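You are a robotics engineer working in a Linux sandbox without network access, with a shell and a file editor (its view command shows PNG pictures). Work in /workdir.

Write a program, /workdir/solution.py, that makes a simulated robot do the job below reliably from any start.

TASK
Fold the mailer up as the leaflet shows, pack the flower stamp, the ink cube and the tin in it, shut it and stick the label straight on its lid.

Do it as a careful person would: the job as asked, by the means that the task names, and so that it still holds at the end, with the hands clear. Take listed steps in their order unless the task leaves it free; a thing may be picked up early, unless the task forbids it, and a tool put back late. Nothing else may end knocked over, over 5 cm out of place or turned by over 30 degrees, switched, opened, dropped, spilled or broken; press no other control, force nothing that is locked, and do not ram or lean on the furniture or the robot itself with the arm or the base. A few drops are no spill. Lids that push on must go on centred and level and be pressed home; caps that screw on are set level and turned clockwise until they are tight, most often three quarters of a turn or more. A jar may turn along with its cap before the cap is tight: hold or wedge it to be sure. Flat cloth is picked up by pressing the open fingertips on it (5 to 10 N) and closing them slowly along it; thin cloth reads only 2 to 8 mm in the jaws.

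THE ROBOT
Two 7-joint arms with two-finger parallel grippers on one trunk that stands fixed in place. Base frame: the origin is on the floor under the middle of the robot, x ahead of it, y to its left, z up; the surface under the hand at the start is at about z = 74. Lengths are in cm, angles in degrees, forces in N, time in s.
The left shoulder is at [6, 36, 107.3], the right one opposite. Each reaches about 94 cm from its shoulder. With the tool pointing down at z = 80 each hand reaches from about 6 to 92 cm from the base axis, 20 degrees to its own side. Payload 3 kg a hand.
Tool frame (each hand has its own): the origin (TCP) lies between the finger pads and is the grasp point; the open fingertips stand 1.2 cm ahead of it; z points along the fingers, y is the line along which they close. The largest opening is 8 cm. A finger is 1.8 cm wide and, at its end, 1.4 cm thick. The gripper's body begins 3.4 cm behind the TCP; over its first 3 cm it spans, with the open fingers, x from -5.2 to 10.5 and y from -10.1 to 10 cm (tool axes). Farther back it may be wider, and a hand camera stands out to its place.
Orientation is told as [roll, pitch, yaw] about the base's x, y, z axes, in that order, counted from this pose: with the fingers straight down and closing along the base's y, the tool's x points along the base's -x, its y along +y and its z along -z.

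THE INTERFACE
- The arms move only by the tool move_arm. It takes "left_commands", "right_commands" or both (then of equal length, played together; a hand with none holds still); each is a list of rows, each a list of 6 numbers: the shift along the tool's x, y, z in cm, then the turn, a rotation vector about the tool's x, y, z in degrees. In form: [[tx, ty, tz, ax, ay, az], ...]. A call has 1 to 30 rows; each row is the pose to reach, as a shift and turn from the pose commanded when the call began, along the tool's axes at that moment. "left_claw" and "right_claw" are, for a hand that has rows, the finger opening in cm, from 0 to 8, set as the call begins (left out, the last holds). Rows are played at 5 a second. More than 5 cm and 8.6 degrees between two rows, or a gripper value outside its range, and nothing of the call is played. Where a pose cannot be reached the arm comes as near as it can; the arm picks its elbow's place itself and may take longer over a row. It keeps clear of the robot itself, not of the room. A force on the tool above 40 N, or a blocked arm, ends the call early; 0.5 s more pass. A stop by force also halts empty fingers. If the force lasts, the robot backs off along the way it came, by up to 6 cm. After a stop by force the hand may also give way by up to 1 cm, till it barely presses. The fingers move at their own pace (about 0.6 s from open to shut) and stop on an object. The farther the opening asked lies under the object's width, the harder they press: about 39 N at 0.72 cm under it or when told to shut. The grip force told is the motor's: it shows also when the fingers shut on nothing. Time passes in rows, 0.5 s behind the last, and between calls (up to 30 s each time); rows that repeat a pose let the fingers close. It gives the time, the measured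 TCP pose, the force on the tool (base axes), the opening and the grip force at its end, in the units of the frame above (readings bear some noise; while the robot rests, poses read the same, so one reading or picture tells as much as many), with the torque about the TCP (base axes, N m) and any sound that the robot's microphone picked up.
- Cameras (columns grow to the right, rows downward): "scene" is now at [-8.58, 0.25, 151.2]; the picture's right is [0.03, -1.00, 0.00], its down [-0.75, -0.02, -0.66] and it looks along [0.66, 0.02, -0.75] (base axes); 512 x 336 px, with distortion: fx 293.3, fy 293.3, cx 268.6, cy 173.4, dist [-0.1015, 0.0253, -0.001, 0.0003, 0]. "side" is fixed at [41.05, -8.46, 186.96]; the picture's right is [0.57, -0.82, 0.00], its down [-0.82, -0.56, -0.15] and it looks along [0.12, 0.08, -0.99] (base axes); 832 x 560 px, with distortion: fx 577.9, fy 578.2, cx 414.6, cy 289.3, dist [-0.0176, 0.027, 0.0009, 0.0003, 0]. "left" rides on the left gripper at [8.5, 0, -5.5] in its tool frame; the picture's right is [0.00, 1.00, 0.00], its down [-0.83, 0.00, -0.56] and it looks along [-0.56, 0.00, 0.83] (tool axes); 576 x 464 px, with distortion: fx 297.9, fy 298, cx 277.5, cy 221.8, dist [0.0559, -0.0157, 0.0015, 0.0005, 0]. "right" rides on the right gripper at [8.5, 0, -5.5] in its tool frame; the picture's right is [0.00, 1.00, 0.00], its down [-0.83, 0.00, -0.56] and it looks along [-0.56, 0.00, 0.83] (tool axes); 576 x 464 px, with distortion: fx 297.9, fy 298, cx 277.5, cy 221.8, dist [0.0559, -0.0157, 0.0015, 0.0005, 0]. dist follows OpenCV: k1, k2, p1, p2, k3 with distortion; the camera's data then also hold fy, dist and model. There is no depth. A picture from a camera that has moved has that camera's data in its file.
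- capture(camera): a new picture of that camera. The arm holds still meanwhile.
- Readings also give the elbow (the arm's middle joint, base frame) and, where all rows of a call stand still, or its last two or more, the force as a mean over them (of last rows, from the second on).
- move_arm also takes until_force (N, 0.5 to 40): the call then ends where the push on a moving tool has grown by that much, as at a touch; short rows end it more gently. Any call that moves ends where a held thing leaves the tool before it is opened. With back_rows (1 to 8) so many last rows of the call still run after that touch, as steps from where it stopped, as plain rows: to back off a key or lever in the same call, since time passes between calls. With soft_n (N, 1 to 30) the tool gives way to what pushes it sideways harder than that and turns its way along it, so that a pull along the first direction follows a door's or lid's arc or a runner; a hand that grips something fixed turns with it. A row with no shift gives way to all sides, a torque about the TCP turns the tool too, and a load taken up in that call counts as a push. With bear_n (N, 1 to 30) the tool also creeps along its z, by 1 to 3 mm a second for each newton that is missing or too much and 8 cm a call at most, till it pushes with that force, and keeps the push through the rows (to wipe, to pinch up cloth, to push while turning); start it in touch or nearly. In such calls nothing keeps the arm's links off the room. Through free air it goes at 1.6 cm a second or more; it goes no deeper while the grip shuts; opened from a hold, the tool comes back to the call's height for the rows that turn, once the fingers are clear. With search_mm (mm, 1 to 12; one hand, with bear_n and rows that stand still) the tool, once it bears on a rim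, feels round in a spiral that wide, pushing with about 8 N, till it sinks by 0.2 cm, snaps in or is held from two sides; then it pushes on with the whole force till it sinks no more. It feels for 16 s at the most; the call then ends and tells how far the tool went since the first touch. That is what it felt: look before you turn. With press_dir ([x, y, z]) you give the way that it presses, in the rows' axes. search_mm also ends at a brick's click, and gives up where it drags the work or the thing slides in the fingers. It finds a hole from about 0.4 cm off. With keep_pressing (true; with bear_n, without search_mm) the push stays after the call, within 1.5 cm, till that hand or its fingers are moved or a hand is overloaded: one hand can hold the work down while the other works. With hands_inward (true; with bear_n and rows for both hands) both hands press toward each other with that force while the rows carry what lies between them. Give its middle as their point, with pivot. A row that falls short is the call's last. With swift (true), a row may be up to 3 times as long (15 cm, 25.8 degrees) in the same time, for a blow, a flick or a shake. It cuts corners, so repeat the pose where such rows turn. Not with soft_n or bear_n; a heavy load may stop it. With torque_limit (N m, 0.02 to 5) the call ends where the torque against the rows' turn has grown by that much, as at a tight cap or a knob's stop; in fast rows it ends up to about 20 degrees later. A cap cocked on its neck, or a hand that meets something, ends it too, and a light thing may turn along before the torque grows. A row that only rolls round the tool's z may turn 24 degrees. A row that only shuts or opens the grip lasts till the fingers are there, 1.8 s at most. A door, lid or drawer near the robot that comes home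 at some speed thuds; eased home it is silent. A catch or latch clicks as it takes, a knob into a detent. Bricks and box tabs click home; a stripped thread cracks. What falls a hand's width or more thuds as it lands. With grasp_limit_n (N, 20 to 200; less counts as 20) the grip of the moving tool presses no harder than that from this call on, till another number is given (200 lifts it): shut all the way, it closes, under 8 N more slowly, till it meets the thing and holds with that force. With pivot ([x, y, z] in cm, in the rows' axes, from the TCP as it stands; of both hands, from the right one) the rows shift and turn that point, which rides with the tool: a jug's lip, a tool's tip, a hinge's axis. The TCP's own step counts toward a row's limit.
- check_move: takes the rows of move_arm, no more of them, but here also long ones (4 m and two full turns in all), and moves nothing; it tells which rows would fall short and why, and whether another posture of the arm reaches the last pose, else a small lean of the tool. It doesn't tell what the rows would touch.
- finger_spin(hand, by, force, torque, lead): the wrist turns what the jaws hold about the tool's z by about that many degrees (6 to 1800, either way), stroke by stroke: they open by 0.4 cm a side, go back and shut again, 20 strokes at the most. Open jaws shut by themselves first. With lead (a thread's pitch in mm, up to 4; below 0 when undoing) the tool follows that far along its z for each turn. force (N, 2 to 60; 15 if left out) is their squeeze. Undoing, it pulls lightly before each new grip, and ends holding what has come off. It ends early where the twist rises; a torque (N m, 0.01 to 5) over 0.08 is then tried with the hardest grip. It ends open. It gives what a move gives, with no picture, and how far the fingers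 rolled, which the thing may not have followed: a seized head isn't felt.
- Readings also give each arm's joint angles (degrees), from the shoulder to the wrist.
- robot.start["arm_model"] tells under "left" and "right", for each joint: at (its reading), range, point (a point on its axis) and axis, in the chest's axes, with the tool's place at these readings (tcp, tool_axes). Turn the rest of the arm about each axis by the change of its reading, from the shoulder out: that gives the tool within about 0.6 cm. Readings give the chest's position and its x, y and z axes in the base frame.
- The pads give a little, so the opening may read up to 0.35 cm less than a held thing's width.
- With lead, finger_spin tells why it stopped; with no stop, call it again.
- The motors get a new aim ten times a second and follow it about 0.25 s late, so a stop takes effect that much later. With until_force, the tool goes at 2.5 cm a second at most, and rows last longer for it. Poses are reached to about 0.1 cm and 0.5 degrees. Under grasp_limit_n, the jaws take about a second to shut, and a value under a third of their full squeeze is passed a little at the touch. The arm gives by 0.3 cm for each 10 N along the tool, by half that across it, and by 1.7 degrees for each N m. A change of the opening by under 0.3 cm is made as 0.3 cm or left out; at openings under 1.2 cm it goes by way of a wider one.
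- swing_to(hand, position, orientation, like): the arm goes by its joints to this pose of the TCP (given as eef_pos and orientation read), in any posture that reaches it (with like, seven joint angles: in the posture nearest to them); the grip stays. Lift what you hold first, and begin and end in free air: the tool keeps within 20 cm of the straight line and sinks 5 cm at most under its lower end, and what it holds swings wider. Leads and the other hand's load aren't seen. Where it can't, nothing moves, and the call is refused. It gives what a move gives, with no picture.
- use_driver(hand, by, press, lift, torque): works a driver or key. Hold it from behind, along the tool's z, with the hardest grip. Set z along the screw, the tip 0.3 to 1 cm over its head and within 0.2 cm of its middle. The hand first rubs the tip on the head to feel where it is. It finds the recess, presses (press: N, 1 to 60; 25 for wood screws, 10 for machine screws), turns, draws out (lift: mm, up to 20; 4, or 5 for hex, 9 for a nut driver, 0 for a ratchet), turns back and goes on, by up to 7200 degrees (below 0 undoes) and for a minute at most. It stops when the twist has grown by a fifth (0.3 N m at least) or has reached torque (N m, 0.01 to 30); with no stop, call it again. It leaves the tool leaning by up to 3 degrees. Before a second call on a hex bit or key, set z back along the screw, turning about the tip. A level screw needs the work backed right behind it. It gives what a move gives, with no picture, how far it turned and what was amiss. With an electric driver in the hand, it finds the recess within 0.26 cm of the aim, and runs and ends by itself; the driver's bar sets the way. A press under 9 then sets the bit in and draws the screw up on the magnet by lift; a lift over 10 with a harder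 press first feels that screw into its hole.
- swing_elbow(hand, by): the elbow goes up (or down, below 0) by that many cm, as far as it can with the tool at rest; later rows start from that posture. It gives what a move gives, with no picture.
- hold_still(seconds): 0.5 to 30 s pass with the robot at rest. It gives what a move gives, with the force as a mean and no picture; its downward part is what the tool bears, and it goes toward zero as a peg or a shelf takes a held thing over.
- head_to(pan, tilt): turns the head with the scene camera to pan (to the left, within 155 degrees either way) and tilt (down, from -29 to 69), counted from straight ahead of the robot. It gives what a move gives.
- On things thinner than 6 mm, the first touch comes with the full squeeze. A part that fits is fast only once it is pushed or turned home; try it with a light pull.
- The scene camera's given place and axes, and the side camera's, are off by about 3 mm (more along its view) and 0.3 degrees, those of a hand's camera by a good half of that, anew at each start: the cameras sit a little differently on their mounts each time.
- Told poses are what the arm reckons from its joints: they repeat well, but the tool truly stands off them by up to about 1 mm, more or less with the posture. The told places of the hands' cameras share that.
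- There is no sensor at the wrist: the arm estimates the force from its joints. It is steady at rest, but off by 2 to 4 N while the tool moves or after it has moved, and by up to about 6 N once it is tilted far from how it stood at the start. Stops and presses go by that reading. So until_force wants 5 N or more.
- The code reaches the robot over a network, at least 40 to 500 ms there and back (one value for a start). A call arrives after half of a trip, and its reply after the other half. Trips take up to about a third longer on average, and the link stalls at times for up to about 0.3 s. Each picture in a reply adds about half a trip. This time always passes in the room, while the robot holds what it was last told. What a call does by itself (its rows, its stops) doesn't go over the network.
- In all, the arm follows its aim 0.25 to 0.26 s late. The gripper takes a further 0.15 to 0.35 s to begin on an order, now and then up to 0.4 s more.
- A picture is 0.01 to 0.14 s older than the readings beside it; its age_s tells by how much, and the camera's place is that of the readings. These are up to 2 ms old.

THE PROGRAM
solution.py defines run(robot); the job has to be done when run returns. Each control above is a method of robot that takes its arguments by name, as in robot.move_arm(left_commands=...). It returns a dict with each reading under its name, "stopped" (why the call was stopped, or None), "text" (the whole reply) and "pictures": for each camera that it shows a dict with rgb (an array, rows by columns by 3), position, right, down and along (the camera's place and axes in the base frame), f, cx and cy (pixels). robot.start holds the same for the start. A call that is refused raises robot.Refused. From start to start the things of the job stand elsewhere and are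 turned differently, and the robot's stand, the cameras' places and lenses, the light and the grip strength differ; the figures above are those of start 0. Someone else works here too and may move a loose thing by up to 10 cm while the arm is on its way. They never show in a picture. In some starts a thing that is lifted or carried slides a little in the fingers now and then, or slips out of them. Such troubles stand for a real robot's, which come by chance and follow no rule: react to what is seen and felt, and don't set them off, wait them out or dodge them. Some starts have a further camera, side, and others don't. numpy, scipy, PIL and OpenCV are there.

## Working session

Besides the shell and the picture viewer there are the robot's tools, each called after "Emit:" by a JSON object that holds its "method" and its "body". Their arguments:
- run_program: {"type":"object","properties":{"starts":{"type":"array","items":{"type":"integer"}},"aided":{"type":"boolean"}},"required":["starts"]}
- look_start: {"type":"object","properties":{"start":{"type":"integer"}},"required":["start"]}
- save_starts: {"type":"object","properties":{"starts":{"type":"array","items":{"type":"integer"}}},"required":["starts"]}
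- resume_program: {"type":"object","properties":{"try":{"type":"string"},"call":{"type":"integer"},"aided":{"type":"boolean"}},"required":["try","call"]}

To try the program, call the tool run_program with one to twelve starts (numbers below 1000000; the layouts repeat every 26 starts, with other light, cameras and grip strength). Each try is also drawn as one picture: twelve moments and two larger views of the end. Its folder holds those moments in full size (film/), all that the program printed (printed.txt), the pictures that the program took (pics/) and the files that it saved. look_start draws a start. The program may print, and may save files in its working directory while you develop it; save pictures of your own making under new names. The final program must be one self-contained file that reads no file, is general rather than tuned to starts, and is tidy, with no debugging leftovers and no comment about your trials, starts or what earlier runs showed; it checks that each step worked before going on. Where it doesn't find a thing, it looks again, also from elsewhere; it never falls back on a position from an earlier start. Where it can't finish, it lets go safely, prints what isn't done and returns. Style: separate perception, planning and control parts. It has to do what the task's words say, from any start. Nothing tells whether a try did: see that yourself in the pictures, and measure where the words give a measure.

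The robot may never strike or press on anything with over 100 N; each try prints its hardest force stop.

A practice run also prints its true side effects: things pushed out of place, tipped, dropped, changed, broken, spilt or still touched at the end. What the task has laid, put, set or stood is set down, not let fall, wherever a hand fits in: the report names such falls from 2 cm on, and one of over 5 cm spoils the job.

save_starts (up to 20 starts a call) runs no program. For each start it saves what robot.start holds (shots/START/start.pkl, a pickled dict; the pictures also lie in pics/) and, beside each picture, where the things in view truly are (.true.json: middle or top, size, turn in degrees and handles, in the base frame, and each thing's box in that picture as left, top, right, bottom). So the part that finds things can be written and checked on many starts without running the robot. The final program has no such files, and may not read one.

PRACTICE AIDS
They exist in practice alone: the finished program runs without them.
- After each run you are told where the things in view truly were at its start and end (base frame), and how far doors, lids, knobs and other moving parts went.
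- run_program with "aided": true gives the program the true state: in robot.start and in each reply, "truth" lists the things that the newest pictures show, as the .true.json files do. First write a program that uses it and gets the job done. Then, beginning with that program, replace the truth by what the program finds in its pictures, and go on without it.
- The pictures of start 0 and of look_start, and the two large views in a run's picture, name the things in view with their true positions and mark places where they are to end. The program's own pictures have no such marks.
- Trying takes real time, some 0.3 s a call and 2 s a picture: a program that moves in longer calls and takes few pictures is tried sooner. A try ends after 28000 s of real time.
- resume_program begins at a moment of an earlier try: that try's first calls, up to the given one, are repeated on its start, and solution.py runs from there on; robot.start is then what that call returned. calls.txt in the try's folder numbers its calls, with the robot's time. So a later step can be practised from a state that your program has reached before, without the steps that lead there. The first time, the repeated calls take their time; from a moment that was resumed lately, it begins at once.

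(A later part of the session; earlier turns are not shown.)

```bash
cd /workdir; cat src/bc_plan.py src/c_ctrl.py src/z_run.py
```

```text
# ---------------------------------------------------------------------------
# Planning: where the work is done
# ---------------------------------------------------------------------------

BOARD_SHIFT = 3.8           # little enough to leave the board in its place
WORK_YAW = -90.0            # the front wall faces the robot
# Zones (x from, to, y from, to) in the blank's frame that the card or the hands need. The hands pass over
# the low board, but not over the feeder. The left half is folded at one place, the rest at a second.
BLANK_ZONES = [(-21.5, 21.5, -6, 6), (-14, 14, -12, 22), (-8, 8, 22, 29.5)]
FIRST_LOW_ZONES = BLANK_ZONES + [(-25.3, -21, -2, 6)]
FIRST_HIGH_ZONES = BLANK_ZONES + [(0, 23, -14, 10), (20, 28.3, -1.5, 3)]
SECOND_LOW_ZONES = [(-11, 22, -12, 12)]
SECOND_HIGH_ZONES = [(0, 26, -14, -4), (0, 34, -4, 2.5), (0, 32, 2.5, 12), (0, 19, 12, 16)]
PICKING_ZONES = [(-24.2, 0, -5, 17), (-19.6, 0, -16, 0)]      # a hand that picks here would touch the box
PACKING_ZONES = [(-14, 15, -7, 8)]


def footprint(pose, size):
    ticks = np.linspace(-0.5, 0.5, 9)
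    return (pose @ [(size[0] * a, size[1] * b, 0) for a in ticks for b in ticks])[:, :2]


def on_table(stand):
    return flat_pose(stand[0], stand[1], TABLE, stand[2])


def intrusion(zones, stands, points, margin=1.5):
    """For each stand (x, y, yaw) of the blank, how deep the points come into its zones."""
    stands = np.asarray(stands, float)
    dx, dy = (points[:, k] - stands[..., k, None] for k in (0, 1))
    cos, sin = np.cos(np.radians(stands[..., 2:])), np.sin(np.radians(stands[..., 2:]))
    x, y = cos * dx + sin * dy, cos * dy - sin * dx
    depths = [np.minimum(np.minimum(x - x0, x1 - x), np.minimum(y - y0, y1 - y)).max(axis=-1) for x0, x1, y0, y1 in zones]
    return np.maximum(np.max(depths, axis=0) + margin, 0)


class Room:
    """What stands round the mailer."""

    def __init__(self, edge, leaflet, board, label):
        self.edge, self.leaflet = edge, leaflet
        self.set_board(board)
        self.feeder = footprint(label @ Pose((0, FEEDER_BEHIND - 1, 0)), np.add(FEEDER_SIZE, (0, 2)))

    def set_board(self, board):
        self.board, self.items = footprint(board, BOARD_SIZE), footprint(board, (0, 17))

    def make_room(self, box):
        """The shift of the board, if one is needed, that frees the blank at `box` and leaves most room for the work."""
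        def cramped(shift):
            board = self.board + shift[:2]
            overlap = intrusion(BLANK_ZONES, (*box.p[:2], box.yaw), board, margin=0.3)
            return 20 * overlap + self.rated_places(board)[0][1] + 1.5 * shift.any() + max(self.edge - board[:, 0].min(), 0)

        return min([np.zeros(3)] + [turn(Z, a) @ Y * BOARD_SHIFT for a in range(-60, 61, 20)], key=cramped)

    def crowding(self, box):
        return sum(intrusion(BLANK_ZONES, (*box.p[:2], box.yaw), points, 1) ** 2 for points in (self.board, self.feeder))

    def places(self):
        return [place for place, _ in self.rated_places(self.board)]

    def rated_places(self, board):
        """The two places that leave the hands most room within their reach, each with how cramped it is."""
        grids = np.meshgrid(np.arange(38, 54, 0.5), np.arange(-20, 20, 0.5), (0, -6, -12))
        x, y, skew = (grid.ravel() for grid in grids)
        stands = np.column_stack([x, y, WORK_YAW + skew])

        def over(excess):
            return np.maximum(excess, 0) ** 2

        first = (intrusion(FIRST_LOW_ZONES, stands, board) ** 2 + intrusion(FIRST_HIGH_ZONES, stands, self.feeder) ** 2
                 + 3 * over(41.5 + 0.6 * np.maximum(abs(y) - 8, 0) - x) + 3 * over(x - 49.5 + 0.6 * np.maximum(abs(y + 4) - 7, 0))
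                 + 2 * over(self.edge + 7 - x) + over(x + 33 - self.leaflet) + 0.02 * (x - 46) ** 2 + 0.01 * (y + 3) ** 2 + 0.25 * abs(skew))
        second = (intrusion(SECOND_LOW_ZONES, stands, board) ** 2 + intrusion(SECOND_HIGH_ZONES, stands, self.feeder) ** 2
                  + 1.5 * over(34 - np.hypot(x - 11.5, abs(y) - 15)) + 3 * over(40 - x) + 3 * over(x - 50) + 2 * over(abs(y - 4) - 12.5)
                  + 2 * over(self.edge + 7.5 - x) + 0.03 * (x - 47) ** 2 + 0.01 * (y - 1) ** 2 + 0.4 * abs(skew))
        self.costs = first.min(), second.min()  #DEV
        return [(on_table(stands[cost.argmin()]), cost.min()) for cost in (first, second)]

    def crowds_hand(self, box, thing):
        """Whether a hand that picks this thing up would touch the box, which could be slid away from it."""
        point = thing.p[None, :2]
        cramped = intrusion(PICKING_ZONES, (*box.p[:2], box.yaw), point, margin=0) > 0.5
        return cramped and not self.packing_place(box, point).near(box, 1.5, 4)

    def packing_place(self, box, things):
        """The place near `box` that leaves the hand room to pick things up at these points."""
        stands = np.array([(box.p[0] + dx, box.p[1] + dy, box.yaw) for dx in range(-4, 5) for dy in range(-14, 1)])
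        x, y = stands[:, :2].T
        cost = (intrusion(PICKING_ZONES, stands, things, 1) ** 2 + 3 * intrusion(PACKING_ZONES, stands, self.feeder) ** 2
                + 3 * np.maximum(max(self.edge + 7, 44) - x, 0) ** 2 + 0.005 * ((x - box.p[0]) ** 2 + (y - box.p[1]) ** 2))
        return on_table(stands[cost.argmin()])

    def way(self, start, goal):
        """Poses by which the blank is drawn from start to goal without sweeping anything along."""
        a, b = vec(*start.p[:2], wrapped(start.yaw, goal.yaw)), vec(*goal.p[:2], goal.yaw)
        shifts = np.arange(-12, 12.1, 2)
        stops = np.array([(a + b) / 2 + (dx, dy, share * (b - a)[2])
                          for dx in shifts for dy in shifts for share in (-0.5, -0.25, 0, 0.25, 0.5)])[:, None]
        shares = np.linspace(0.125, 1, 8)[:, None]
        ways = np.concatenate([a + (stops - a) * shares, stops + (b - stops) * shares], axis=1)
        leaflet = np.column_stack([np.full(21, self.leaflet), np.linspace(-30, 30, 21)])
        cost = sum(intrusion(BLANK_ZONES, ways, points) ** 2 for points in (self.board, self.feeder, leaflet)).sum(axis=1)
        cost += (np.maximum(max(self.edge + 7, 40) - ways[..., 0], 0) ** 2).sum(axis=1)
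        cost += 0.01 * (((stops[:, 0] - (a + b) / 2) * (1, 1, 0.2)) ** 2).sum(axis=1)
        self.costs += (cost.min(),)  #DEV
        return [on_table(stand) for stand in ways[cost.argmin()]]


# ---------------------------------------------------------------------------
# Planning: the arms' postures
# ---------------------------------------------------------------------------

class Limb:
    """One arm's joints, as the robot tells them at the start."""

    def __init__(self, start, hand):
        self.hand, self.model = hand, start['arm_model'][hand]
        self.chest = Pose(start['chest position'], np.transpose(start['chest axes']))

    def forward(self, joints):
        """The tool's pose, the elbow's height, and its spread: the degrees by which it is swung outward from its highest place."""
        model, link, points = self.model, self.chest, []
        for point, axis, angle in zip(np.array(model['point']), model['axis'], np.subtract(joints, model['at'])):
            points.append(link @ point)
            link = link @ Pose().turned(point, axis, angle)
        elbow, along = points[3] - points[0], unit(points[4] - points[0])
        across = unit(np.cross(Z, along))
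        spread = OUTWARD[self.hand] * heading((elbow @ np.cross(along, across), elbow @ across))
        return link @ Pose(model['tcp'], np.transpose(model['tool_axes'])), points[3][2], spread

    def posture(self, pose, spread):
        """The joint angles that reach a pose with the fingers about down, at that spread and with the wrist unwound."""
        def misfit(change):
            reached, _, its_spread = self.forward(plain + change)
            return [*reached.p - pose.p, *30 * (reached.R - pose.R).ravel(), 0.1 * (its_spread - spread)]

        sign, (low, high) = OUTWARD[self.hand], np.transpose(self.model['range'])
        toward = -sign * heading(pose.p[:2] - SHOULDER[self.hand])
        roll = toward + sign * lean_and_yaw(pose.R, self.hand)[1] + spread / 2
        twist = 85 * np.sign(spread)
        plain = np.clip((toward - twist, abs(spread), twist, 140, -spread, 50, roll), low + 2, high - 2)
        return plain + least_squares(misfit, np.zeros(7), bounds=(low + 1 - plain, high - 1 - plain), max_nfev=30).x


# ---------------------------------------------------------------------------
# Control: the arms
# ---------------------------------------------------------------------------

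class Arms:
    """Both arms, moved through poses given in the base frame."""

    def __init__(self, robot):
        self.robot = robot
        self.reading = robot.start
        self.calls = 0  #DEV
        self.clicks = 0
        self.adrift = set()     # hands whose aim was read under load, and is to be read anew in free air
        self.pressing = {}      # hand -> the force with which it holds the work down
        self.aim = {hand: self.pose(hand) for hand in OUTWARD}
        self.limbs = {hand: Limb(robot.start, hand) for hand in OUTWARD}

    def pose(self, hand):
        R = Rotation.from_euler('xyz', self.reading[f'{hand}_orientation'], degrees=True).as_matrix()
        return Pose(self.reading[f'{hand}_eef_pos'], R @ TOOL_DOWN)

    def opening(self, hand):
        return self.reading[f'{hand}_gripper_width']

    def gripping(self, hand):
        return self.reading[f'{hand}_finger_force'] > 10

    def force(self, hand):
        return np.array(self.reading[f'{hand}_wrist_force'])

    def move(self, ways, claws=None, step=4.5, swing=8.0, loaded=False, **options):
        """Plays hand -> list of poses, the n-th poses of both hands reached together. Ends early, and returns why,
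        at a touch that was asked for ('touch', or 'knock' if it was hard) or, `loaded`, where the load is 'lost'."""
        count = max(len(way) for way in ways.values())
        goals = [{hand: way[min(k, len(way) - 1)] for hand, way in ways.items()} for k in range(count)]
        rows, jolts = self._rows(goals, step, swing), 0
        for hand in ways:
            self.pressing.pop(hand, None)
        while rows:
            done, stop = self._play(rows[:30], claws or {}, options)
            if stop in ('jolt', 'knock'):       # an overload ends the other hand's push as well
                for hand, force in list(self.pressing.items()):
                    self.hold_down(hand, force)
            if stop in ('touch', 'knock') or (stop == 'lost' and loaded):
                return stop
            jolts += stop is not None
            if stop == 'short' or jolts > 2:
                raise Trouble('a move was cut short')
            rows = self._rows(rows[done:], min(step, 2.5), swing) if stop else rows[done:]
        return None

    def _rows(self, goals, step, swing):
        rows, now = [], dict(self.aim)
        for goal in goals:
            n = max(rows_needed(now[hand], goal[hand], hand, step, swing) for hand in goal)
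            rows += [{hand: between(now[hand], goal[hand], (i + 1) / n, hand) for hand in goal} for i in range(n)]
            now.update(goal)
        return rows

    def _play(self, rows, claws, options):
        """One call. Returns how many rows are done, and what stopped it, if anything."""
        call = dict(options)
        for hand in rows[0]:
            shifts = [self.aim[hand].inverse() @ row[hand] for row in rows]
            call[f'{hand}_commands'] = [[*map(float, s.p), *map(float, Rotation.from_matrix(s.R).as_rotvec(degrees=True))]
                                        for s in shifts]
            if hand in claws:
                call[f'{hand}_claw'] = float(claws[hand])
        self.reading = self.robot.move_arm(**call)
        self.calls += 1  #DEV
        text, stopped = self.reading['text'], self.reading['stopped']
        extra = [l for l in text.split('\n') if not l.startswith(('t:', 'left_', 'right_', 'chest', 'head pan', 'left joints allow', 'right joints allow', 'stops so far', 'hardest press')) and 'as was asked' not in l]  #DEV
        extra += [l for l in text.split('\n') if l not in extra and any(w in l.lower() for w in ('click', 'sound', 'hear', 'thud'))]  #DEV
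        if extra: print('   >>', self.reading['t'], f'c{self.calls}', [e.replace('the force on the tool passed its limit at', '').replace('(the readings are from after the stop)', '').replace('the commanded pose is now the measured one', '')[:170] for e in extra])  #DEV
        self.clicks += sum(line.count('click') for line in text.splitlines() if line.startswith('heard'))
        short = 'out of reach' in text
        for hand in rows[0]:
            far = np.linalg.norm(rows[-1][hand].p - self.aim[hand].p) > 2
            self.aim[hand] = rows[-1][hand]
            if stopped or short or 'bear_n' in options:
                self.aim[hand] = self.pose(hand)
                self.adrift.add(hand)
            elif hand in self.adrift and far and np.linalg.norm(self.force(hand)) < 6:
                self.aim[hand] = self.pose(hand)
                self.adrift.remove(hand)
            e = self.aim[hand].inverse() @ self.pose(hand); a = np.degrees(Rotation.from_matrix(e.R).magnitude())  #DEV
            if (np.linalg.norm(e.p) > 0.3 or a > 1.5) and np.linalg.norm(self.force(hand)) < 6 and hand not in self.adrift: print(f'   off {hand[0]} c{self.calls}', self.pose(hand).p - self.aim[hand].p, f'{a:.1f}', np.int32(self.reading[hand + '_joint angles']))  #DEV
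        if short or not stopped:
            return len(rows), 'short' if short else None
        row = re.search(r'stopped in row (\d+)', text)
        done = min(int(row.group(1)) if row else len(rows), len(rows)) - 1
        if 'left the tool' in text:
            return done, 'lost'
        if 'until_force' in options:
            return done, 'knock' if 'passed its limit' in text else 'touch'
        return done, 'jolt'

    def go(self, hand, *poses, claw=None, **options):
        return self.move({hand: list(poses)}, None if claw is None else {hand: claw}, **options)

    def shift(self, hand, v, **options):
        return self.go(hand, self.aim[hand].shifted(v), **options)

    def grip(self, hand, opening, **options):
        self.go(hand, self.aim[hand], claw=opening, **options)

    def swing(self, hand, pose, like):
        """Goes to a pose in free air, in the posture nearest to these joint angles. Returns whether it could."""
        angles = Rotation.from_matrix(pose.R @ TOOL_DOWN).as_euler('xyz', degrees=True)
        try:
            self.reading = self.robot.swing_to(hand=hand, position=pose.p.tolist(), orientation=angles.tolist(),
                                               like=[float(angle) for angle in like])
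        except self.robot.Refused:
            print('   refused', traceback.format_exc()[-300:])  #DEV
            return False
        self.calls += 1  #DEV
        type(self.robot).__name__ == 'Mock' or print('   swung', self.reading['t'], hand[0], self.reading['stopped'], np.int32(like), np.int32(self.reading[hand + '_joint angles']))  #DEV
        self.aim[hand] = self.pose(hand)
        return not self.reading['stopped']

    def picture(self, camera):
        reply = self.robot.capture(camera=camera)
        self.calls += 1; self.shot = reply  #DEV
        return reply['pictures'][camera]

    def turn_head(self, pan, tilt):
        self.reading = self.robot.head_to(pan=pan, tilt=tilt)
        self.calls += 1  #DEV

    def wait(self, seconds):
        self.reading = self.robot.hold_still(seconds=seconds)
        self.calls += 1  #DEV

    def set_elbow(self, hand, spread):
        """In free air, gives an arm the posture to begin a step from. Left to itself, the elbow drifts. Spread far out,
        it keeps the wrist bent and away from the other arm."""
        if type(self.robot).__name__ == 'Mock': spread = self.robot.segment(hand, spread)  #DEV
        limb, now = self.limbs[hand], self.reading[f'{hand}_joint angles']
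        joints = limb.posture(self.aim[hand], spread)
        (_, height, _), (_, height_now, spread_now) = limb.forward(joints), limb.forward(now)
        change = abs(joints - now)
        if change.max() < 10:
            return
        if min(spread, spread_now) > 12 and change[[2, 4]].max() < 90:
            self.reading = self.robot.swing_elbow(hand=hand, by=float(height - height_now))
            self.calls += 1; type(self.robot).__name__ == 'Mock' or print('   elbow', hand[0], f"{spread_now:.0f} {spread} {limb.forward(self.reading[hand + '_joint angles'])[2]:.0f}", self.pose(hand).p - self.aim[hand].p)  #DEV
        else:
            self.swing(hand, self.aim[hand], joints)

    def touch_down(self, hand, depth=1.4):
        """From a centimetre over a surface, lowers the hand ever more slowly. Returns whether it touched."""
        over, drops = self.aim[hand], [0.3, 0.5, 0.65, *np.arange(0.75, depth, 0.04)]
        for _ in range(3):
            stop = self.go(hand, *[over.shifted(-drop * Z) for drop in drops], until_force=5)
            if stop != 'knock':
                return stop is not None
            self.go(hand, over)     # the hand has given way, so its height tells nothing
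        raise Trouble(f'the {hand} hand could not touch down gently')

    def bear(self, hand, force, rows, **options):
        """Pushes straight down with that force for so many rows."""
        down = [float(v) for v in self.aim[hand].R.T @ -Z]
        self.go(hand, *[self.aim[hand]] * rows, bear_n=force, press_dir=down, **options)

    def hold_down(self, hand, force):
        self.aim[hand] = self.pose(hand)
        self.bear(hand, force, 4, keep_pressing=True)
        self.pressing[hand] = force

    def press_down(self, hand, force):
        """Lowers the fingertips onto what lies a centimetre under them and leaves them pressing."""
        if not self.touch_down(hand, 1.8):
            raise Trouble(f'the {hand} hand felt nothing under it')
        self.hold_down(hand, force)

    def lift_off(self, hand):
        self.shift(hand, 3 * Z)
        self.aim[hand] = self.pose(hand)


def run(robot):
    job = Job(robot)
    if job.mock(): robot.job, robot.outlines = job, mailer_outlines
    try:
        stages = STAGES[None]
        m = robot.T['mailer'] if job.mock() else things(robot.start).get('mailer')
        for n, c in CENTRES.items():
            if m and np.hypot(*np.subtract(m['centre'][:2], c[:2])) < 0.3 and abs(m['yaw'] - c[2]) < 2: stages = STAGES.get(n, stages)
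        for stage in stages:
            job.mock() or print('==', stage[:30], 'call', job.arms.calls)
            job.mock() or job.save(stage)
            exec(stage[1:], globals(), dict(job=job)) if stage[0] == '!' else eval('job.' + stage + ('' if stage.endswith(')') else '()'))
    except Exception:
        job.report()
    job.mock() or print('== end call', job.arms.calls)
```

```bash
cd /workdir; cat src/bd_poses.py src/b_blank.py
```

```text
# ---------------------------------------------------------------------------
# Planning: poses of the hands, in the blank's frame unless they are given a thing's pose
# ---------------------------------------------------------------------------

SIDE = {'left': -1.0, 'right': 1.0}         # along the blank's x, as it lies for the work
EAR_OPENING = 6.0
FLAP = 6.3                                  # from a side flap's edge to the crease that it is lifted round
LID_TOP = HEIGHT + 0.2
LABEL_LEAN = 52                             # as flat as the table lets the hand lie
LABEL_X = 2.0                               # the leaflet shows the label this far right of the lid's middle
PEEL_BAR = -1.35                            # where the label leaves the feeder, from the label's middle
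Item = namedtuple('Item', 'width height period place')      # period: degrees between two grips that are alike
ITEMS = {'flower stamp': Item(5.0, 1.8, 180, (2.2, -2.6)),
         'ink cube': Item(3.4, 1.8, 90, (-3.1, -2.6)),
         'tin': Item(4.4, 1.7, 10, (-0.8, 1.35))}


def looking(target, camera, height, slant):
    """A pose that high over the target from which the hand camera sees it at that slant."""
    return tool(target + ((height + 5.5) * np.tan(np.radians(slant)) - 8.5) * unit(camera) + height * Z, camera)


def side_views(box):
    """For both hands, a way to where their cameras see the whole mailer."""
    return {hand: [looking(box @ (0, 4, 0), sign * Y, 28, 38)] for hand, sign in OUTWARD.items()}


def waiting_pose(box, hand, like):
    """A pose in free air on the hand's own side of the blank, turned as `like` is."""
    camera = turn(Z, lean_and_yaw(box.R @ like.R, hand)[1]) @ -X
    place = vec(np.clip(box.p[0], 48, 56), box.p[1] + 29 * OUTWARD[hand], box.p[2] + 22)
    return box.inverse() @ tool(place, camera)


def board_hold(board):
    """Fingertips between the things on the board."""
    spot = max(board @ [(0, y, 1) for y in (-4.2, 4.2)], key=lambda spot: np.linalg.norm(spot[:2] - SHOULDER['left']))
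    return tool(spot, max((sign * board.R[:, 1] for sign in (1, -1)), key=lambda v: v @ vec(-0.5, 1, 0)), at=(0, 0, TIP))


def edge_ways(on_edge, length, beyond, floor, last):
    """Three ways for a fingertip that presses on a flat panel's edge: up with that edge, round behind the
    panel when it has sprung back, and over till the panel is folded by `last`."""
    def on_arc(angle, radius, under=0.0):
        a = np.radians(angle)
        return on_edge(radius * np.cos(a) - beyond, floor + radius * np.sin(a) - under)

    up = [on_arc(a, length - np.interp(a, [0, 8, 25, 45, 64], [0.35, 0.35, 0.5, 0.5, 0.35])) for a in steps(0, 64, 4)]
    behind = [on_arc(62, length + 1), on_arc(35, length + 1.5), on_arc(15, length + 1.2), on_arc(15, length + 0.7, 0.9)]
    over = [on_arc(a, np.interp(a, [70, 100], [length, length - 1.2]), np.interp(a, [15, 25, 70, 100], [0.9, 1.2, 1.2, 0]))
            for a in steps(10, last, 7)]
    return up + up[-1:] * 5, behind, over


def front_lift(box):
    """For the flat blank as it lies: the hand that lifts the front wall, the other hand's hold on the base, and
    on_edge(out, height), which puts the lifting fingertip that far from the crease and that high."""
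    worker = 'right' if box.R[1, 1] > -0.05 else 'left'
    outward, ahead, _ = box.R.T @ (OUTWARD[worker] * Y)
    x = 5.0 * np.sign(outward) if abs(outward) > 0.5 else -3.0 * np.sign(box.R[0, 0])
    hold = standing(tool((x - 4.5 * outward, 3.4, 0), Y, (-14 * outward, 30), at=(FINGER, 0, TIP)), 0, CARD + 1)

    def on_edge(out, height):
        lean = np.interp(out, [1.0, 4.0], [17, 0]) * vec(outward, min(1.3 * ahead, 0))
        pose = tool((x, -DEPTH - out, height), -Y, lean, at=(-FINGER, 0, TIP))
        return pose.shifted(-THICK * abs(np.sin(np.radians(lean[0]))) * Z)

    return worker, hold, on_edge


def front_grip(lean):
    """Pinches the front wall and holds it upright."""
    return tool((5.0, -DEPTH, HEIGHT - 1.2), X, (lean, 0))


def carried_base(grip, angle):
    """The grip on the front wall, with the base folded up from the back wall by that angle."""
    return grip.turned(FRONT_CREASE, X, 0.7 * angle).turned(BACK_CREASE, X, -angle)


def back_hold():
    return standing(tool((-9.0, 11.5, 0), Y, (-3, 33), at=(FINGER, 0, TIP)), 0, CARD + 1)


def flap_hold(hand):
    """On the left the hand keeps off the lid's wing, on the right it keeps off the feeder."""
    s = SIDE[hand]
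    return standing(tool((-18.5 if hand == 'left' else 17.0, -1.0, 0), s * X, (s * 12, 0), at=(FINGER, 0, TIP)), 5.5, CARD + 1)


def front_push(angle, opening):
    """The outside of a finger against the front wall. Open jaws keep the hand off the back wall."""
    a = np.radians(angle)
    radius, under = np.interp(angle, [70, 100], [FRONT, 5.0]), np.interp(angle, [70, 100], [1.1, 0])
    return tool((4.0, -DEPTH - radius * np.cos(a), radius * np.sin(a) - under + CARD), X, (10, 0),
                at=(0, -opening / 2 - THICK, TIP))


def behind_tuck(angle):
    """Fingers behind the far end of the back wall, lid and tuck flap, while these are still in one plane."""
    a = np.radians(angle)
    return tool((3.0, DEPTH + 23.4 * np.cos(a), 23.4 * np.sin(a) - 2.6), Y, (0, np.interp(angle, [55, 85], [0, 48])),
                at=(-FINGER, 0, TIP))


def back_push(angle):
    point = on_panel({'back': angle}, 'back', 3.0, DEPTH + 5.3, -CARD / 2)
    return tool(point, Y, (0, np.interp(angle, [86, 148], [48, 5])), at=(-FINGER, 0, TIP))


def ear_push(hand, wall, angle):
    """A finger behind an ear that is folded by `angle`. At the back the hand leans past the lid's wing.
    The finger first slides toward the crease: else it tips the wall over till the ear's edge jams on the flap."""
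    s, name = SIDE[hand], f'{hand} {wall} ear'

    def along(*values):
        return np.interp(angle, [-16, 0, 25, 50, 70, 95, 125, 150], values)

    if wall == 'back':
        skew, radius = along(93, 93, 86, 74, 62, 52, 38, 20), along(5.1, 5.1, 4.7, 4.3, 4.2, 4.2, 4.4, 4.6)
        outward, ahead = along(28, 28, 31, 33, 34, 34, 29, 14), along(-5, 1, 3, 0, -2, -3, -6, -10)
    else:
        skew, radius = along(-38, -36, -30, -24, -18, -12, -10, -10), along(4.4, 4.4, 3.8, 3.5, 3.8, 4.3, 4.6, 4.7)
        outward, ahead = along(6, 6, 8, 10, 10, 12, 14, 15), along(-6, -6, -6, -4, -2, 0, 2, 4)
    panel = panel_poses({wall: along(84, 84, 84, 84, 84, 84, 82, 79), name: angle})[name]
    point = panel @ vec(s * (EAR_X + radius), (1 if wall == 'back' else -1) * (DEPTH + 2.4), 0)
    pose = tool((*point[:2], 2.4), turn(Z, s * skew) @ -Y, (s * outward, ahead), at=(0, -s * EAR_OPENING / 2, TIP))
    inward = unit(panel.R[:, 2] * (1, 1, 0))
    return pose.shifted(-FINGER * abs(inward @ pose.R[:, 0]) * inward)


def behind_wing(hand, angle):
    """A finger behind the lid's flat wing, with the back wall at that angle."""
    s = SIDE[hand]
    point = on_panel({'back': angle}, f'{hand} wing', s * 11.8, 19.5, -CARD / 2)
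    return tool(point, s * X, (s * 35, 0), at=(0, -s * 4.0, TIP))


def before_front(hand, gap, height=4.2):
    s = SIDE[hand]
    return tool((s * 7.0, -DEPTH - gap, height), -Y, at=(-FINGER, -s * EAR_OPENING / 2, TIP))


def wall_finger(hand, out, height, opening=0.0, lean=0.0, across=THICK):
    """Jaws across a side wall, with the corner of the fingertips that lies `across` inward of the
    inner pad at that distance from the middle and that height."""
    s = SIDE[hand]
    return tool((s * out, -1.0, height), -Y, (s * lean, 0), at=(0, s * (opening / 2 + across), TIP))


def behind_side(hand, out, height, opening, lean=0.0):
    """Jaws across a side wall, the outer pad against its outside."""
    return wall_finger(hand, out + CARD / 2, height, opening, lean, -opening)


def side_push(hand, angle):
    a = np.radians(angle)
    return behind_side(hand, WIDTH + 5.3 * np.cos(a), 5.3 * np.sin(a), 5.0, 40)


def inner_grip(hand, angle):
    """Pinches a side's inner wall, with the outer wall raised by that angle (from 4 on)."""
    def inner_wall(outer):
        folds = {f'{hand} outer': outer, f'{hand} top': 6, f'{hand} inner': 80 - 0.8 * (outer - 4)}
        return panel_poses(folds)[f'{hand} inner']

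    grip = tool(inner_wall(4) @ vec(SIDE[hand] * (FLAP_EDGE - 1.2), -1.0, CARD / 2), -Y)
    return inner_wall(angle) @ inner_wall(4).inverse() @ grip


def wall_hold(hand):
    """Fingertips over the top of a finished side wall, the hand turned clear of the lid's wing."""
    s = SIDE[hand]
    outward = turn(Z, -s * 15) @ (s * X)
    return tool((s * (WIDTH - 0.235), -3.8, SIDE_TOP + 1), outward, 38 * outward[:2], at=(FINGER, 0, TIP))


def off_wall(hand):
    """On the way from that hold. A hand that went on leaning would fold its arm up against the shoulder."""
    return righted(wall_hold(hand).shifted(vec(SIDE[hand] * 6, 0, 4)), 0.55)


def top_at(place, name, board):
    """The point over that place where a thing's top is, standing on the board or on the table."""
    on_board = np.all(abs((board.inverse() @ vec(*place[:2], 0))[:2]) < np.divide(BOARD_SIZE, 2))
    return vec(*place[:2], (BOARD_TOP if on_board else TABLE) + ITEMS[name].height)


def searching_pose(near, box):
    """The left hand's camera over a point, with the hand within reach and clear of the upright lid."""
    pose = looking(near, vec(-0.6, 0.8, 0), 24, 26)
    return pose.shifted(vec(max(46 - pose.p[0], 0), max(box.p[1] + 22 - pose.p[1], 0), 0))


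def item_grip(name, item):
    """The left hand's grip on a thing. Close to its shoulder the arm reaches only with the hand leaning outward."""
    outward = (item.p - (*SHOULDER['left'], 0)) * (1, 1, 0)
    lean = np.clip(2.5 * (31.5 - np.linalg.norm(outward)), 0, 20)
    facing = outward if lean > 0 else vec(-0.8, 0.6, 0)
    camera = max((turn(Z, item.yaw + 90 + a) @ X for a in range(0, 360, ITEMS[name].period)), key=lambda v: v @ facing)
    return tool(item.p - 1.1 * Z, camera, lean * unit(outward)[:2], at=(0, 0, TIP))


def beside_box(height):
    """From here a hand passes in front of the lid's wing into the box."""
    return tool((-25.5, -3.5, height), -Y, at=(0, 0, TIP))


def in_box(name):
    """Holds a thing over its place, as low as the walls let the hand come. At the back it leans off the lid."""
    x, y = ITEMS[name].place
    return tool((x, y, 2.2), -Y, (0, -9), at=(0, 0, TIP)) if y > 0 else tool((x, y, 1.95), -Y, at=(0, 0, TIP))


def over_base(point):
    return abs(point[0]) < WIDTH and abs(point[1]) < DEPTH


def wing_push(hand, angle):
    """A finger behind a wing of the upright lid, which gives way a little."""
    s, a = SIDE[hand], np.radians(angle)
    give = np.interp(angle, [0, 20, 50, 90, 120, 150], [0, 0.8, 0.6, 0, -0.4, -1.0])
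    radius = np.interp(angle, [0, 60, 90, 120], [4.3, 4.3, 4.6, 4.3])
    point = vec(s * (WING_X + radius * np.cos(a)), DEPTH - radius * np.sin(a) - give, HEIGHT + 5.5)
    return tool(point, -Y, (s * 75, 0), at=(FINGER * np.interp(angle, [70, 110], [1, -1]), -s * THICK, TIP))


def on_tuck(hand, lid, tuck, lean, along, across):
    """Shut jaws on the tuck flap, `along` from its crease. The fingertips touch it `across` ahead of their middle."""
    s = SIDE[hand]
    point = on_panel({'back': 90, 'lid': lid, 'tuck': tuck}, 'tuck', s * 3.3, 23.51 + along, -CARD / 2)
    return tool(point, s * X, (0, -lean), at=(0, -s * across, TIP))


def tuck_ways(hand):
    """Four ways. The first tilts the lid, the second brings the fingertips onto the tuck flap's edge, the third
    folds the flap by pushing that edge toward the lid's hinge. The last lowers the lid and leads the flap inside
    the front wall: a finger's tip holds the flap in while its shoulder bears on the crease."""
    creasing = (22, 13, 13), (17, 28, 16), (12, 45, 16), (9, 62, 16), (8, 80, 16), (9, 97, 16)
    lowering = ((15, 108, 10, 3.9), (20, 112, -5, 3.8), (30, 113, -20, 3.7), (38, 113, -13, 3.6), (46, 114, -7, 3.4),
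                (54, 116, -2, 3.2), (60, 116, 0, 3.0), (66, 112, 0, 2.8), (73, 103, 0, 2.7))
    return ([on_tuck(hand, lid, max(lid / 5, 0), 0, TUCK - 1, -THICK) for lid in steps(-21, 27, 6)],
            [on_tuck(hand, 24, 4, 8, TUCK, -0.35)],
            [on_tuck(hand, *fold, TUCK, -0.35) for fold in creasing],
            [on_tuck(hand, *fold, THICK) for fold in lowering])


def on_lid(hand, angle):
    s = SIDE[hand]
    point = on_panel({'back': 90, 'lid': angle}, 'lid', s * 6.6, 20.0, -CARD / 2)
    return tool(point, s * X, (s * 28, 0), at=(FINGER, s * THICK, TIP))


def label_hand(label):
    """The hand that can pinch the label from the front, and its joint angles for that and over the lid."""
    out = -label.R[:, 1]
    if np.linalg.norm((label.p + 19 * out)[:2] - SHOULDER['left']) < 79.5:
        return 'left', (60, 55, -4, 75, -65, 35, 15), (64, 20, -9, 135, -100, 33, 58)
    flipped = wrapped(heading(SHOULDER['right'] - label.p[:2]) - heading(out)) < 3
    pinching = (20, 22, -20, 138, 140, 28, -60) if flipped else (5, 20, 0, 140, -135, 30, -110)
    return 'right', pinching, (47, 19, 3, 138, -105, 35, -123)


def label_pinch(label, along, height):
    return label @ tool((0, along, height), -X, (0, -LABEL_LEAN), at=(0, 0, TIP))


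def label_peel(label, length):
    """Holds the label's free end with that length peeled off the feeder."""
    slope = np.radians(np.interp(length, [0, 2], [38, 52]))
    return label_pinch(label, PEEL_BAR + length - (1.6 + length) * np.cos(slope), (1.6 + length) * np.sin(slope))


def label_laid(height):
    """Holds the label's near end that high over the lid, while its far end stays on its place."""
    reach = np.sqrt(6.7 ** 2 - (1.08 * height) ** 2)
    return tool((LABEL_X, 4.0 - reach, LID_TOP + height), -X, (0, -LABEL_LEAN), at=(0, 0, TIP))


def label_pin(hand):
    return standing(tool((LABEL_X, 2.0, 0), Y, (SIDE[hand] * 8, 20), at=(FINGER, 0, TIP)), 0, LID_TOP + 1)


# ---------------------------------------------------------------------------
# The blank. Its frame: origin under the middle of the base, x to the right, y toward the lid.
# ---------------------------------------------------------------------------

CARD = 0.15                 # thickness
DEPTH = 5.85                # from the middle to the front and back creases
WIDTH = 8.58                # from the middle to the side creases
HEIGHT = 6.2
SIDE_TOP = 6.37             # the top of a finished side wall
FRONT = 6.12                # the front wall's height
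TUCK = 5.76                 # the tuck flap's length
EAR_X, WING_X = 8.35, 7.74
FLAP_EDGE = 21.35
FRONT_CREASE, BACK_CREASE = vec(0, -DEPTH, CARD / 2), vec(0, DEPTH, CARD / 2)


def make_panels():
    """name -> (parent, point on the crease, axis of folding, outline on the flat blank)"""
    def mirrored(outline):
        return [(-x, y) for x, y in outline[::-1]]

    def whole(half):
        return half + mirrored(half)

    panels = {
        'base': (None, None, None, whole([(WIDTH, -DEPTH), (WIDTH, DEPTH)])),
        'front': ('base', (0, -DEPTH), (-1, 0),
                  whole([(0.5, -11.1), (0.95, -11.55), (1.05, -11.97), (EAR_X, -11.97), (EAR_X, -DEPTH)])),
        'back': ('base', (0, DEPTH), (1, 0), whole([(EAR_X, DEPTH), (EAR_X, 12.05)])),
        'lid': ('back', (0, 12.05), (1, 0), whole([(WING_X, 12.05), (WING_X, 23.51)])),
        'tuck': ('lid', (0, 23.51), (1, 0),
                 whole([(7.38, 23.51), (7.38, 26.9), (7.1, 28.05), (6.3, 28.95), (5.1, 29.27)]))}
    ear = [(EAR_X, 5.97), (13.5, 5.97), (13.8, 6.3), (13.8, 10.2), (11.2, 11.7), (EAR_X, 11.9)]
    side = {
        'outer': ('base', WIDTH, [(WIDTH, -5.9), (14.8, -5.9), (14.8, 5.9), (WIDTH, 5.9)]),
        'top': ('outer', 14.8, [(14.8, -5.62), (15.27, -5.62), (15.27, 5.62), (14.8, 5.62)]),
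        'inner': ('top', 15.27, [(15.27, -5.62), (21.35, -5.28), (21.35, 5.28), (15.27, 5.62)]),
        'front ear': ('front', EAR_X, [(x, -y) for x, y in ear[::-1]]),
        'back ear': ('back', EAR_X, ear),
        'wing': ('lid', WING_X, [(WING_X, 12.2), (9.0, 12.55), (10.5, 13.45), (12.0, 15.0), (13.2, 17.15),
                                 (13.2, 21.1), (WING_X, 23.05)])}
    for hand, sign in (('right', 1), ('left', -1)):
        for name, (parent, x, outline) in side.items():
            panels[f'{hand} {name}'] = (f'{hand} {parent}' if parent in side else parent, (sign * x, 0), (0, -sign),
                                        outline if sign > 0 else mirrored(outline))
    return panels


PANELS = make_panels()


def panel_poses(angles):
    poses = {'base': Pose()}
    for name, (parent, point, axis, _) in PANELS.items():
        if parent:
            poses[name] = poses[parent] @ Pose().turned(vec(*point, CARD / 2), vec(*axis, 0), angles.get(name, 0.0))
    return poses


def panel_outlines(angles):
    return {name: pose @ [(x, y, CARD / 2) for x, y in PANELS[name][3]] for name, pose in panel_poses(angles).items()}


def on_panel(angles, name, x, y, inside=0.0):
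    """Where a point of the flat blank, `inside` over a panel's middle plane, is with these folds."""
    return panel_poses(angles)[name] @ vec(x, y, CARD / 2 + inside)
```

```bash
cd /workdir; cat L2 T S; W=200 ./L2 070 117 "shut_lid"
```

```text
#!/bin/bash
# L2 run start [from-pattern]
sed -n "/${3:-==}/,\$p" runs/$1_start$2/log.txt | sed -E 's/ (Ro|Rt|Ri|Rfe|Rbe|Lfe|Lbe|Lo|Lt|Li|F|B)=(89|90|91)//g' | cut -c1-${W:-200}
#!/bin/bash
# T run start lines [from pattern]
f=/workdir/runs/$(printf %03d $1)_start$2/log.txt
echo "--- $1/$2"; if [ -n "$4" ]; then sed -n "/$4/,\$p" $f | head -$3; else tail -$3 $f; fi | sed -E "s/ q=.*//; s/  +/ /g; s/'(line|e) [0-9]+, in /'/g; s/\[ /[/g" | cut -c1-${W:-260}
#!/bin/bash
# S run pattern starts...
r=$(printf %03d $1); pat=$2; shift 2
for s in "$@"; do echo "--- $s"; grep -E "$pat|>>|Trouble|Error|TRUTH" runs/${r}_start$s/log.txt | sed -E "s/  +/ /g; s/ q=.*//; s/f~-?[0-9]+ ?//; s/b~-?[0-9]+ ?//; s/ w=0.0//; s/squeeze/s/; s/\[ /[/g; s/'(line|e) [0-9]+, in /'/g; s/\(the readings are.*//; s/\([0-9.,-]+ -?[0-9]+ 0\) //" | cut -c1-${W:-130} | tr '\n' ';' | sed 's/; s /, /g; s/;/\n/g'; done
== shut_lid call 327
712 wall held: (49.8,16.5,0.1 -90 0) Lt=88 Rt=96 Ri=85 Rw=97 | r p=[ 8.22 -3.92  7.81] F=[-1.1 -0.5 20.4] w=0.0 q=[ -27   72   63  121 -110   22   31]
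712 to lid: (49.8,16.5,0.1 -90 0) Lt=88 Rt=96 Ri=85 Rw=97 | l p=[-17.67   4.35  28.06] F=[ 0.2 -0.6 -0.2] w=7.97 H=20 q=[ -2  -7   4 135   0  52 -88]
   swung 717.4 l None [-106   58   99  139  -62   71  -58] [-107   57   99  139  -61   70  -58]
722 lid 27: (49.8,16.5,0.1 -90 0) lid=26 tuck=4 Lw=97 Rt=96 Ri=84 Rw=97 | l p=[-3.21 -0.45 21.64] F=[-0.4  0.2  0.6] w=0.0 H=21 q=[-73  47  96 138 -55  63 -30]
724 on edge: (49.8,16.5,0.1 -90 0) lid=24 tuck=4 Lw=97 Rt=96 Ri=84 Rw=97 | l p=[-3.17 -1.29 23.02] F=[0.  0.2 1.1] w=0.0 H=20 q=[-79  46 102 143 -60  58 -25]
728 creased: tk[ 0.9 16.7] tip[ 0.14 16.56] (49.8,16.5,0.1 -90 0) lid=13 tuck=96 Lw=97 Rt=96 Ri=84 Rw=97 | l p=[-3.25 -1.53 17.33] F=[ 0.5 -1.8  2.6] w=0.0 H=22 q=[-75  40  92 148 -77  45 -14]
732 lid 46: tk[-2.8 12.6] tip[-3.71 11.03] (49.8,16.5,0.1 -90 0) lid=39 tuck=113 Lt=88 Lw=97 Rt=96 Ri=84 Rw=98 | l p=[-3.26 -4.95 12.39] F=[-0.7 -0.5  1.1] w=0.0 H=21 q=[-66  48  82 143 -59  56 -27]
733 lower: tk[-3.2 11.8] tip[-4.08  9.91] (49.8,16.5,0.1 -90 0) lid=47 tuck=112 Lw=97 Rt=96 Ri=84 Rw=100 | l p=[-3.22 -5.43 11.15] F=[-1.8 -2.3  3.7] w=0.0 H=19 q=[-66  45  80 146 -65  50 -22]
734 lower: tk[-3.7 10.9] tip[-4.43  9.  ] (49.8,16.5,0.1 -90 0) lid=54 tuck=110 Lw=97 Rt=96 Ri=84 Rw=103 | l p=[-3.25 -5.82 10.2 ] F=[ 0.2 -3.   3.1] w=0.0 H=21 q=[-65  44  78 147 -69  47 -19]
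735 lower: tk[-4.2 10. ] tip[-4.87  8.17] (49.8,16.5,0.1 -90 0) lid=58 tuck=107 Lw=97 Rt=96 Ri=84 Rw=106 | l p=[-3.34 -6.26  9.37] F=[-1.4 -3.8  2.1] w=0.0 H=22 q=[-64  45  77 148 -71  47 -18]
736 lower: tk[-4.8  9. ] tip[-5.44  7.19] (49.8,16.5,0.1 -90 0) tuck=101 Lw=97 Rt=97 Ri=84 Rw=109 | l p=[-3.32 -6.84  8.38] F=[-4.  -7.3  9.9] w=0.0 H=22 q=[-63  45  75 148 -73  45 -16]
740 on lid: tk[-5.   8.9] tip[ 1.39 10.2 ] (49.9,16.3,0.1 -91 0) F=87 lid=66 tuck=96 Lt=88 Lw=97 Rt=96 Ri=84 Rw=98 | r p=[ 6.38 -0.09 11.24] F=[ 0.4  4.  25.6] w=0.0 H=9 q=[-24  70  69 114 -76  35  -8
   >> 743.5 c346 ['stopped in row 5 (right hand):  44 N ; ']
744 lid 86: tk[-7.1  4.8] tip[0.82 7.37] (49.9,16.2,0.1 -91 0) lid=85 tuck=63 Rt=92 Ri=88 Rw=98 | r p=[ 6.4  -0.65  8.43] F=[-0.2  0.1  1.1] w=0.0 q=[-22  71  65 114 -77  33  -7]
751 lid pressed: tk[-7.6  4.4] tip[0.79 6.94] (49.9,16.2,0.1 -91 0) lid=88 tuck=48 Rt=92 Ri=88 Rw=98 | r p=[ 6.37 -0.68  7.99] F=[ 2.3 -2.3 11.9] w=0.03 q=[-21  71  65 114 -77  32  -7]
754 shut: (49.9,16.2,0.1 -91 0) Lt=88 Lw=97 Rt=92 Ri=88 Rw=97 | r p=[28.99 -0.25 21.97] F=[0.8 1.  1. ] w=0.0 q=[-57  52  92 131 -58  67 -22]
   mismatch [0.034, 0.035, 0.034]
   look 39 err [-0.13 -0.05] 0.4 B=92/91 lid=55/55 tuck=49/50
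   RETRY the lid does not stay shut
   TROUBLE ['run', '<module>', 'shut_lid', 'persist', '<run_path>.Trouble: the lid does not stay shut'] [[-92, 47, 103, 132, -49, 71, -52], [-33, 49, 86, 109, -52, 75, -20]]
== end call 356
```

```bash
cd /workdir; W=200 ./L2 070 101 "shut_lid" | head -60; cat runs/070_start117/states.txt | cut -c1-150
```

```text
== shut_lid call 346
773 wall held: (45.0,16.8,0.1 -94 0) lid=4 Lt=96 Rt=87 Ri=92 Rw=99 | r p=[ 8.39 -3.77  7.88] F=[-0.6  2.4 19.6] w=0.0 q=[ -25   68   63  126 -123   25   52]
773 to lid: (45.0,16.8,0.1 -94 0) lid=4 Lt=96 Rt=87 Ri=92 Rw=99 | l p=[-18.01   2.48  28.  ] F=[-0.3  0.3  0.6] w=8.0 H=20 q=[  0 -16   1 144   0  51 -89]
   swung 779.3 l None [-110   58  101  142  -62   71  -62] [-110   58  101  143  -61   70  -63]
784 lid 27: (45.0,16.8,0.1 -94 0) lid=24 tuck=3 Lw=98 Ri=92 Rw=99 | l p=[-3.32 -0.38 21.73] F=[-0.2  2.   0.2] w=0.0 H=21 q=[-80  46 102 145 -53  61 -32]
786 on edge: (45.0,16.8,0.1 -94 0) lid=23 tuck=3 Ri=92 Rw=99 | l p=[-3.31 -1.16 23.12] F=[-1.2  1.8 -0.4] w=0.0 H=21 q=[-87  47 109 150 -59  58 -28]
790 creased: tk[ 1.1 16.7] tip[ 0.63 16.63] (45.0,16.8,0.1 -94 0) lid=13 tuck=97 Lw=98 Ri=92 Rw=99 | l p=[-3.28 -1.43 17.4 ] F=[-1.1  1.2  1.6] w=0.0 H=22 q=[-84  40  99 155 -77  43 -16]
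794 lid 46: tk[-2.91 11.8 ] tip[-3.28 11.15] (45.0,16.8,0.1 -94 0) lid=50 tuck=111 Lt=96 Lw=98 Ri=92 Rw=99 | l p=[-3.25 -4.91 12.51] F=[ 0.5 -2.3  4.2] w=0.0 H=20 q=[-71  44  87 150 -57  53 -29]
795 lower: tk[-3.51 10.7 ] tip[-3.85 10.  ] (45.1,16.8,0.1 -94 0) lid=57 tuck=110 Lw=98 Ri=92 Rw=101 | l p=[-3.24 -5.5  11.25] F=[-0.2 -4.   5.3] w=0.0 H=20 q=[-72  42  85 154 -65  47 -25]
796 lower: tk[-4.01  9.9 ] tip[-4.33  9.1 ] (45.2,16.8,0.1 -95 0) lid=62 tuck=106 Lw=98 Ri=92 Rw=103 | l p=[-3.27 -5.86 10.3 ] F=[ 0.4 -5.6  4.4] w=0.0 H=20 q=[-71  40  83 155 -68  44 -22]
797 lower: tk[-4.53  9.  ] tip[-4.87  8.2 ] (45.3,16.7,0.1 -95 0) lid=67 tuck=101 Lw=98 Ri=92 Rw=106 | l p=[-3.29 -6.29  9.4 ] F=[-1.6 -5.9  2.9] w=0.0 H=20 q=[-69  40  80 155 -70  42 -20]
799 lower: tk[-4.93  7.9 ] tip[-5.45  7.02] (45.3,16.7,0.1 -96 0) tuck=96 Lw=98 Ri=92 Rw=111 | l p=[-3.27 -6.82  8.22] F=[-1.2 -3.   2.2] w=0.0 H=20 q=[-67  40  77 155 -73  41 -19]
803 on lid: tk[-5.47  6.7 ] tip[1.11 8.99] (45.8,16.4,0.1 -99 0) lid=74 tuck=100 Rt=88 Ri=92 Rw=99 | r p=[ 6.3  -0.38 10.05] F=[-1.2 -0.7  2.8] w=0.0 q=[-21  63  64 121 -80  28   6]
807 lid 86: tk[-5.67  4.3 ] tip[0.82 7.31] (45.8,16.4,0.1 -99 0) lid=86 tuck=93 Rt=88 Ri=92 Rw=99 | r p=[ 6.29 -0.67  8.37] F=[-0.   2.3  3.4] w=0.0 q=[-19  64  62 120 -83  26   7]
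   >> 811.6 c368 ["left hand out of reach, approached as far as the arm can: row 1 (row 1: the arm would meet the robot's body; short by 2.9 cm and 0.0 degrees)"]
   TROUBLE ['persist', 'attempt', 'press_lid', 'go_aside', 'go', 'go', 'move', '<run_path>.Trouble: a move was cut short'] [[-77, 39, 82, 161, -74, 40, -20], [-18, 64, 61, 120, -84, 26, 8]]
   >> 813.1 c369 ["left hand out of reach, approached as far as the arm can: row 1 (row 1: the arm would meet the robot's body; short by 0.9 cm and 0.0 degrees)"]
   mismatch [0.031, 0.033, 0.031]
   look 41 err [0.03 0.38] -0.2/91 lid=90/86 tuck=90/93
== stick_label call 377
   swung 832.3 r None [ 20  -2   0 140   0  42 -42] [  5  -2  15 140   1  42 -43]
   see 42 label (array([ 0.1 , -0.15]), np.float64(0.0)) 
   swung 843.2 l None [ 60  55  -4  75 -65  35  15] [ 56  21   3 113 -86  33  25]
843 swung:lab[37.6  8.1  7.5]/0/-8 None  | l p=[36.95  2.73 22.47] F=[-1.6  1.9 -2.6] w=2.58 q=[ 56  21   3 113 -86  33  25]
847 at label:lab[37.5  8.2  7.8]/0/-8 None  | l p=[37.23  4.75  9.15] F=[-2.2  1.8 -1.9] w=2.58 q=[  57   39    1  104 -102   33   42]
849 pinched:lab[37.5  8.4  8.4]/1/-8 None  | l p=[37.23  4.69  9.17] F=[-2.4  0.9 -2.4] w=0.03 q=[  57   39    1  104 -102   33   42]
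854 peeled:lab[37.8 10.1 19.5]/43/-8 None  | l p=[37.51  7.13 22.05] F=[-0.9  2.2 -1.4] w=0.03 q=[ 53  26   3 106 -87  32  23]
   snap 43 peeled
   swung 856.2 l None [  64   20   -9  135 -100   33   58] [  44   -7  -18  150 -132   21   53]
858 over lid:lab[ 1.9  4.4 11.6]/43/0 None  | l p=[ 2.12  1.38 14.17] F=[-1.1  2.2 -0.6] w=0.03 q=[  46    4  -16  148 -143   28   71]
862 laid:lab[1.9 0.2 7.5]/9/0 None  | l p=[ 2.12 -3.45  8.49] F=[-1.1  2.3 -0.4] w=0.03 q=[  54   10  -18  154 -146   37   82]
   swung 872.8 r None [ -59   58   95  133  -62   72 -100] [ -59   56   95  134  -61   71 -100]
880 pinned:lab[1.9 0.3 7.4]/14/0 None  | r p=[2.11 1.49 7.86] F=[ 0.9 -0.2  7.4] w=0.0 q=[ -9  76  70  95 -55  63 -98]
884 drawn:lab[ 1.8 -0.   6.5]/5/0 None  | l p=[ 2.12 -6.91  9.  ] F=[-1.2  3.3 -0.2] w=1.25 H=8 q=[  55    6  -17  160 -142   39   81]
   swung 890.7 l None [-110   58  101  143  -62   71   23] [-110   57  101  143  -60   70   22]
902 dabbed:lab[ 1.8 -0.   6.2]/2/0 None  | r p=[1.97 2.74 7.58] F=[ 2.9 -1.4  9.8] w=1.94 q=[ 14  48  39  99 -40  47  81]
911 dabbed:lab[ 1.8 -0.   6.2]/2/0 None  | r p=[ 1.89 -0.02  7.49] F=[-2.4 -1.9 10. ] w=2.06 q=[ 16  45  39 103 -40  44  84]
919 dabbed:lab[ 1.8 -0.   6.2]/2/0 None  | r p=[ 1.94 -2.74  7.39] F=[ 1.6 -1.2  9.6] w=1.94 q=[ 17  44  38 106 -39  43  86]
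   see 45 label (array([-0.22, -0.16]), np.float64(-0.7)) 
921 stuck:lab[ 1.8 -0.   6.2]/2/0 None  | r p=[ 2.06  1.41 18.49] F=[-1.7  1.  -0.2] w=7.95 q=[ 10  35  45 102 -31  54  77]
   label at (array([ 0.03, -0.2 ,  0.  ]), np.float64(-0.5000000000000107))
== end call 418
(10, 'clear_board', {'box': [44.537, 12.029, 74.0, -0.0, -0.0, -1.832002], 'board': [45.2, 42.8, 74.9, 0.0, 0.0, 1.32645], 'label': [54.3, -21.5, 81.5
(10, 'raise_front', {'box': [44.537, 12.029, 74.0, -0.0, -0.0, -1.832002], 'board': [45.2, 42.8, 74.9, 0.0, 0.0, 1.32645], 'label': [54.3, -21.5, 81.5
(30, 'place_blank', {'box': [44.764, 11.923, 74.0, -0.0, -0.0, -1.84694], 'board': [45.2, 42.8, 74.9, 0.0, 0.0, 1.32645], 'label': [54.3, -21.5, 81.5,
(41, 'raise_back', {'box': [42.124, 6.595, 74.0, 0.0, 0.0, -1.556576], 'board': [45.2, 42.8, 74.9, 0.0, 0.0, 1.32645], 'label': [54.3, -21.5, 81.5, -0
(61, 'stand_walls', {'box': [42.964, 6.575, 74.0, 0.0, 0.0, -1.567431], 'board': [45.2, 42.8, 74.9, 0.0, 0.0, 1.32645], 'label': [54.3, -21.5, 81.5, -
(86, "fold_side('left')", {'box': [42.951, 6.518, 74.0, 0.0, 0.0, -1.568561], 'board': [45.2, 42.8, 74.9, 0.0, 0.0, 1.32645], 'label': [54.3, -21.5, 8
(160, "move_box('left',job.room.place", {'box': [43.008, 6.501, 74.0, 0.0, 0.0, -1.570381], 'board': [45.2, 42.8, 74.9, 0.0, 0.0, 1.32645], 'label': [
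(167, "fold_side('right')", {'box': [50.042, 16.617, 74.0, -0.0, -0.0, -1.571817], 'board': [45.2, 42.8, 74.9, 0.0, 0.0, 1.32645], 'label': [54.3, -21
(231, 'pack', {'box': [50.211, 16.774, 74.0, 0.0, 0.0, -1.552989], 'board': [45.2, 42.8, 74.9, 0.0, 0.0, 1.32645], 'label': [54.3, -21.5, 81.5, -0.0, 
(285, "move_box('right',job.room.plac", {'box': [50.233, 14.865, 74.0, 0.0, 0.0, -1.54418], 'board': [45.2, 42.8, 74.9, 0.0, 0.0, 1.32645], 'label': [
(292, "fold_wing('right')", {'box': [50.047, 16.742, 74.0, 0.0, 0.0, -1.568971], 'board': [45.2, 42.8, 74.9, 0.0, 0.0, 1.32645], 'label': [54.3, -21.5
(309, "fold_wing('left')", {'box': [49.987, 16.646, 74.0, -0.0, -0.0, -1.57651], 'board': [45.2, 42.8, 74.9, 0.0, 0.0, 1.32645], 'label': [54.3, -21.5
(327, 'shut_lid', {'box': [49.823, 16.618, 74.0, 0.0, 0.0, -1.561857], 'board': [45.2, 42.8, 74.9, 0.0, 0.0, 1.32645], 'label': [54.3, -21.5, 81.5, -0
```

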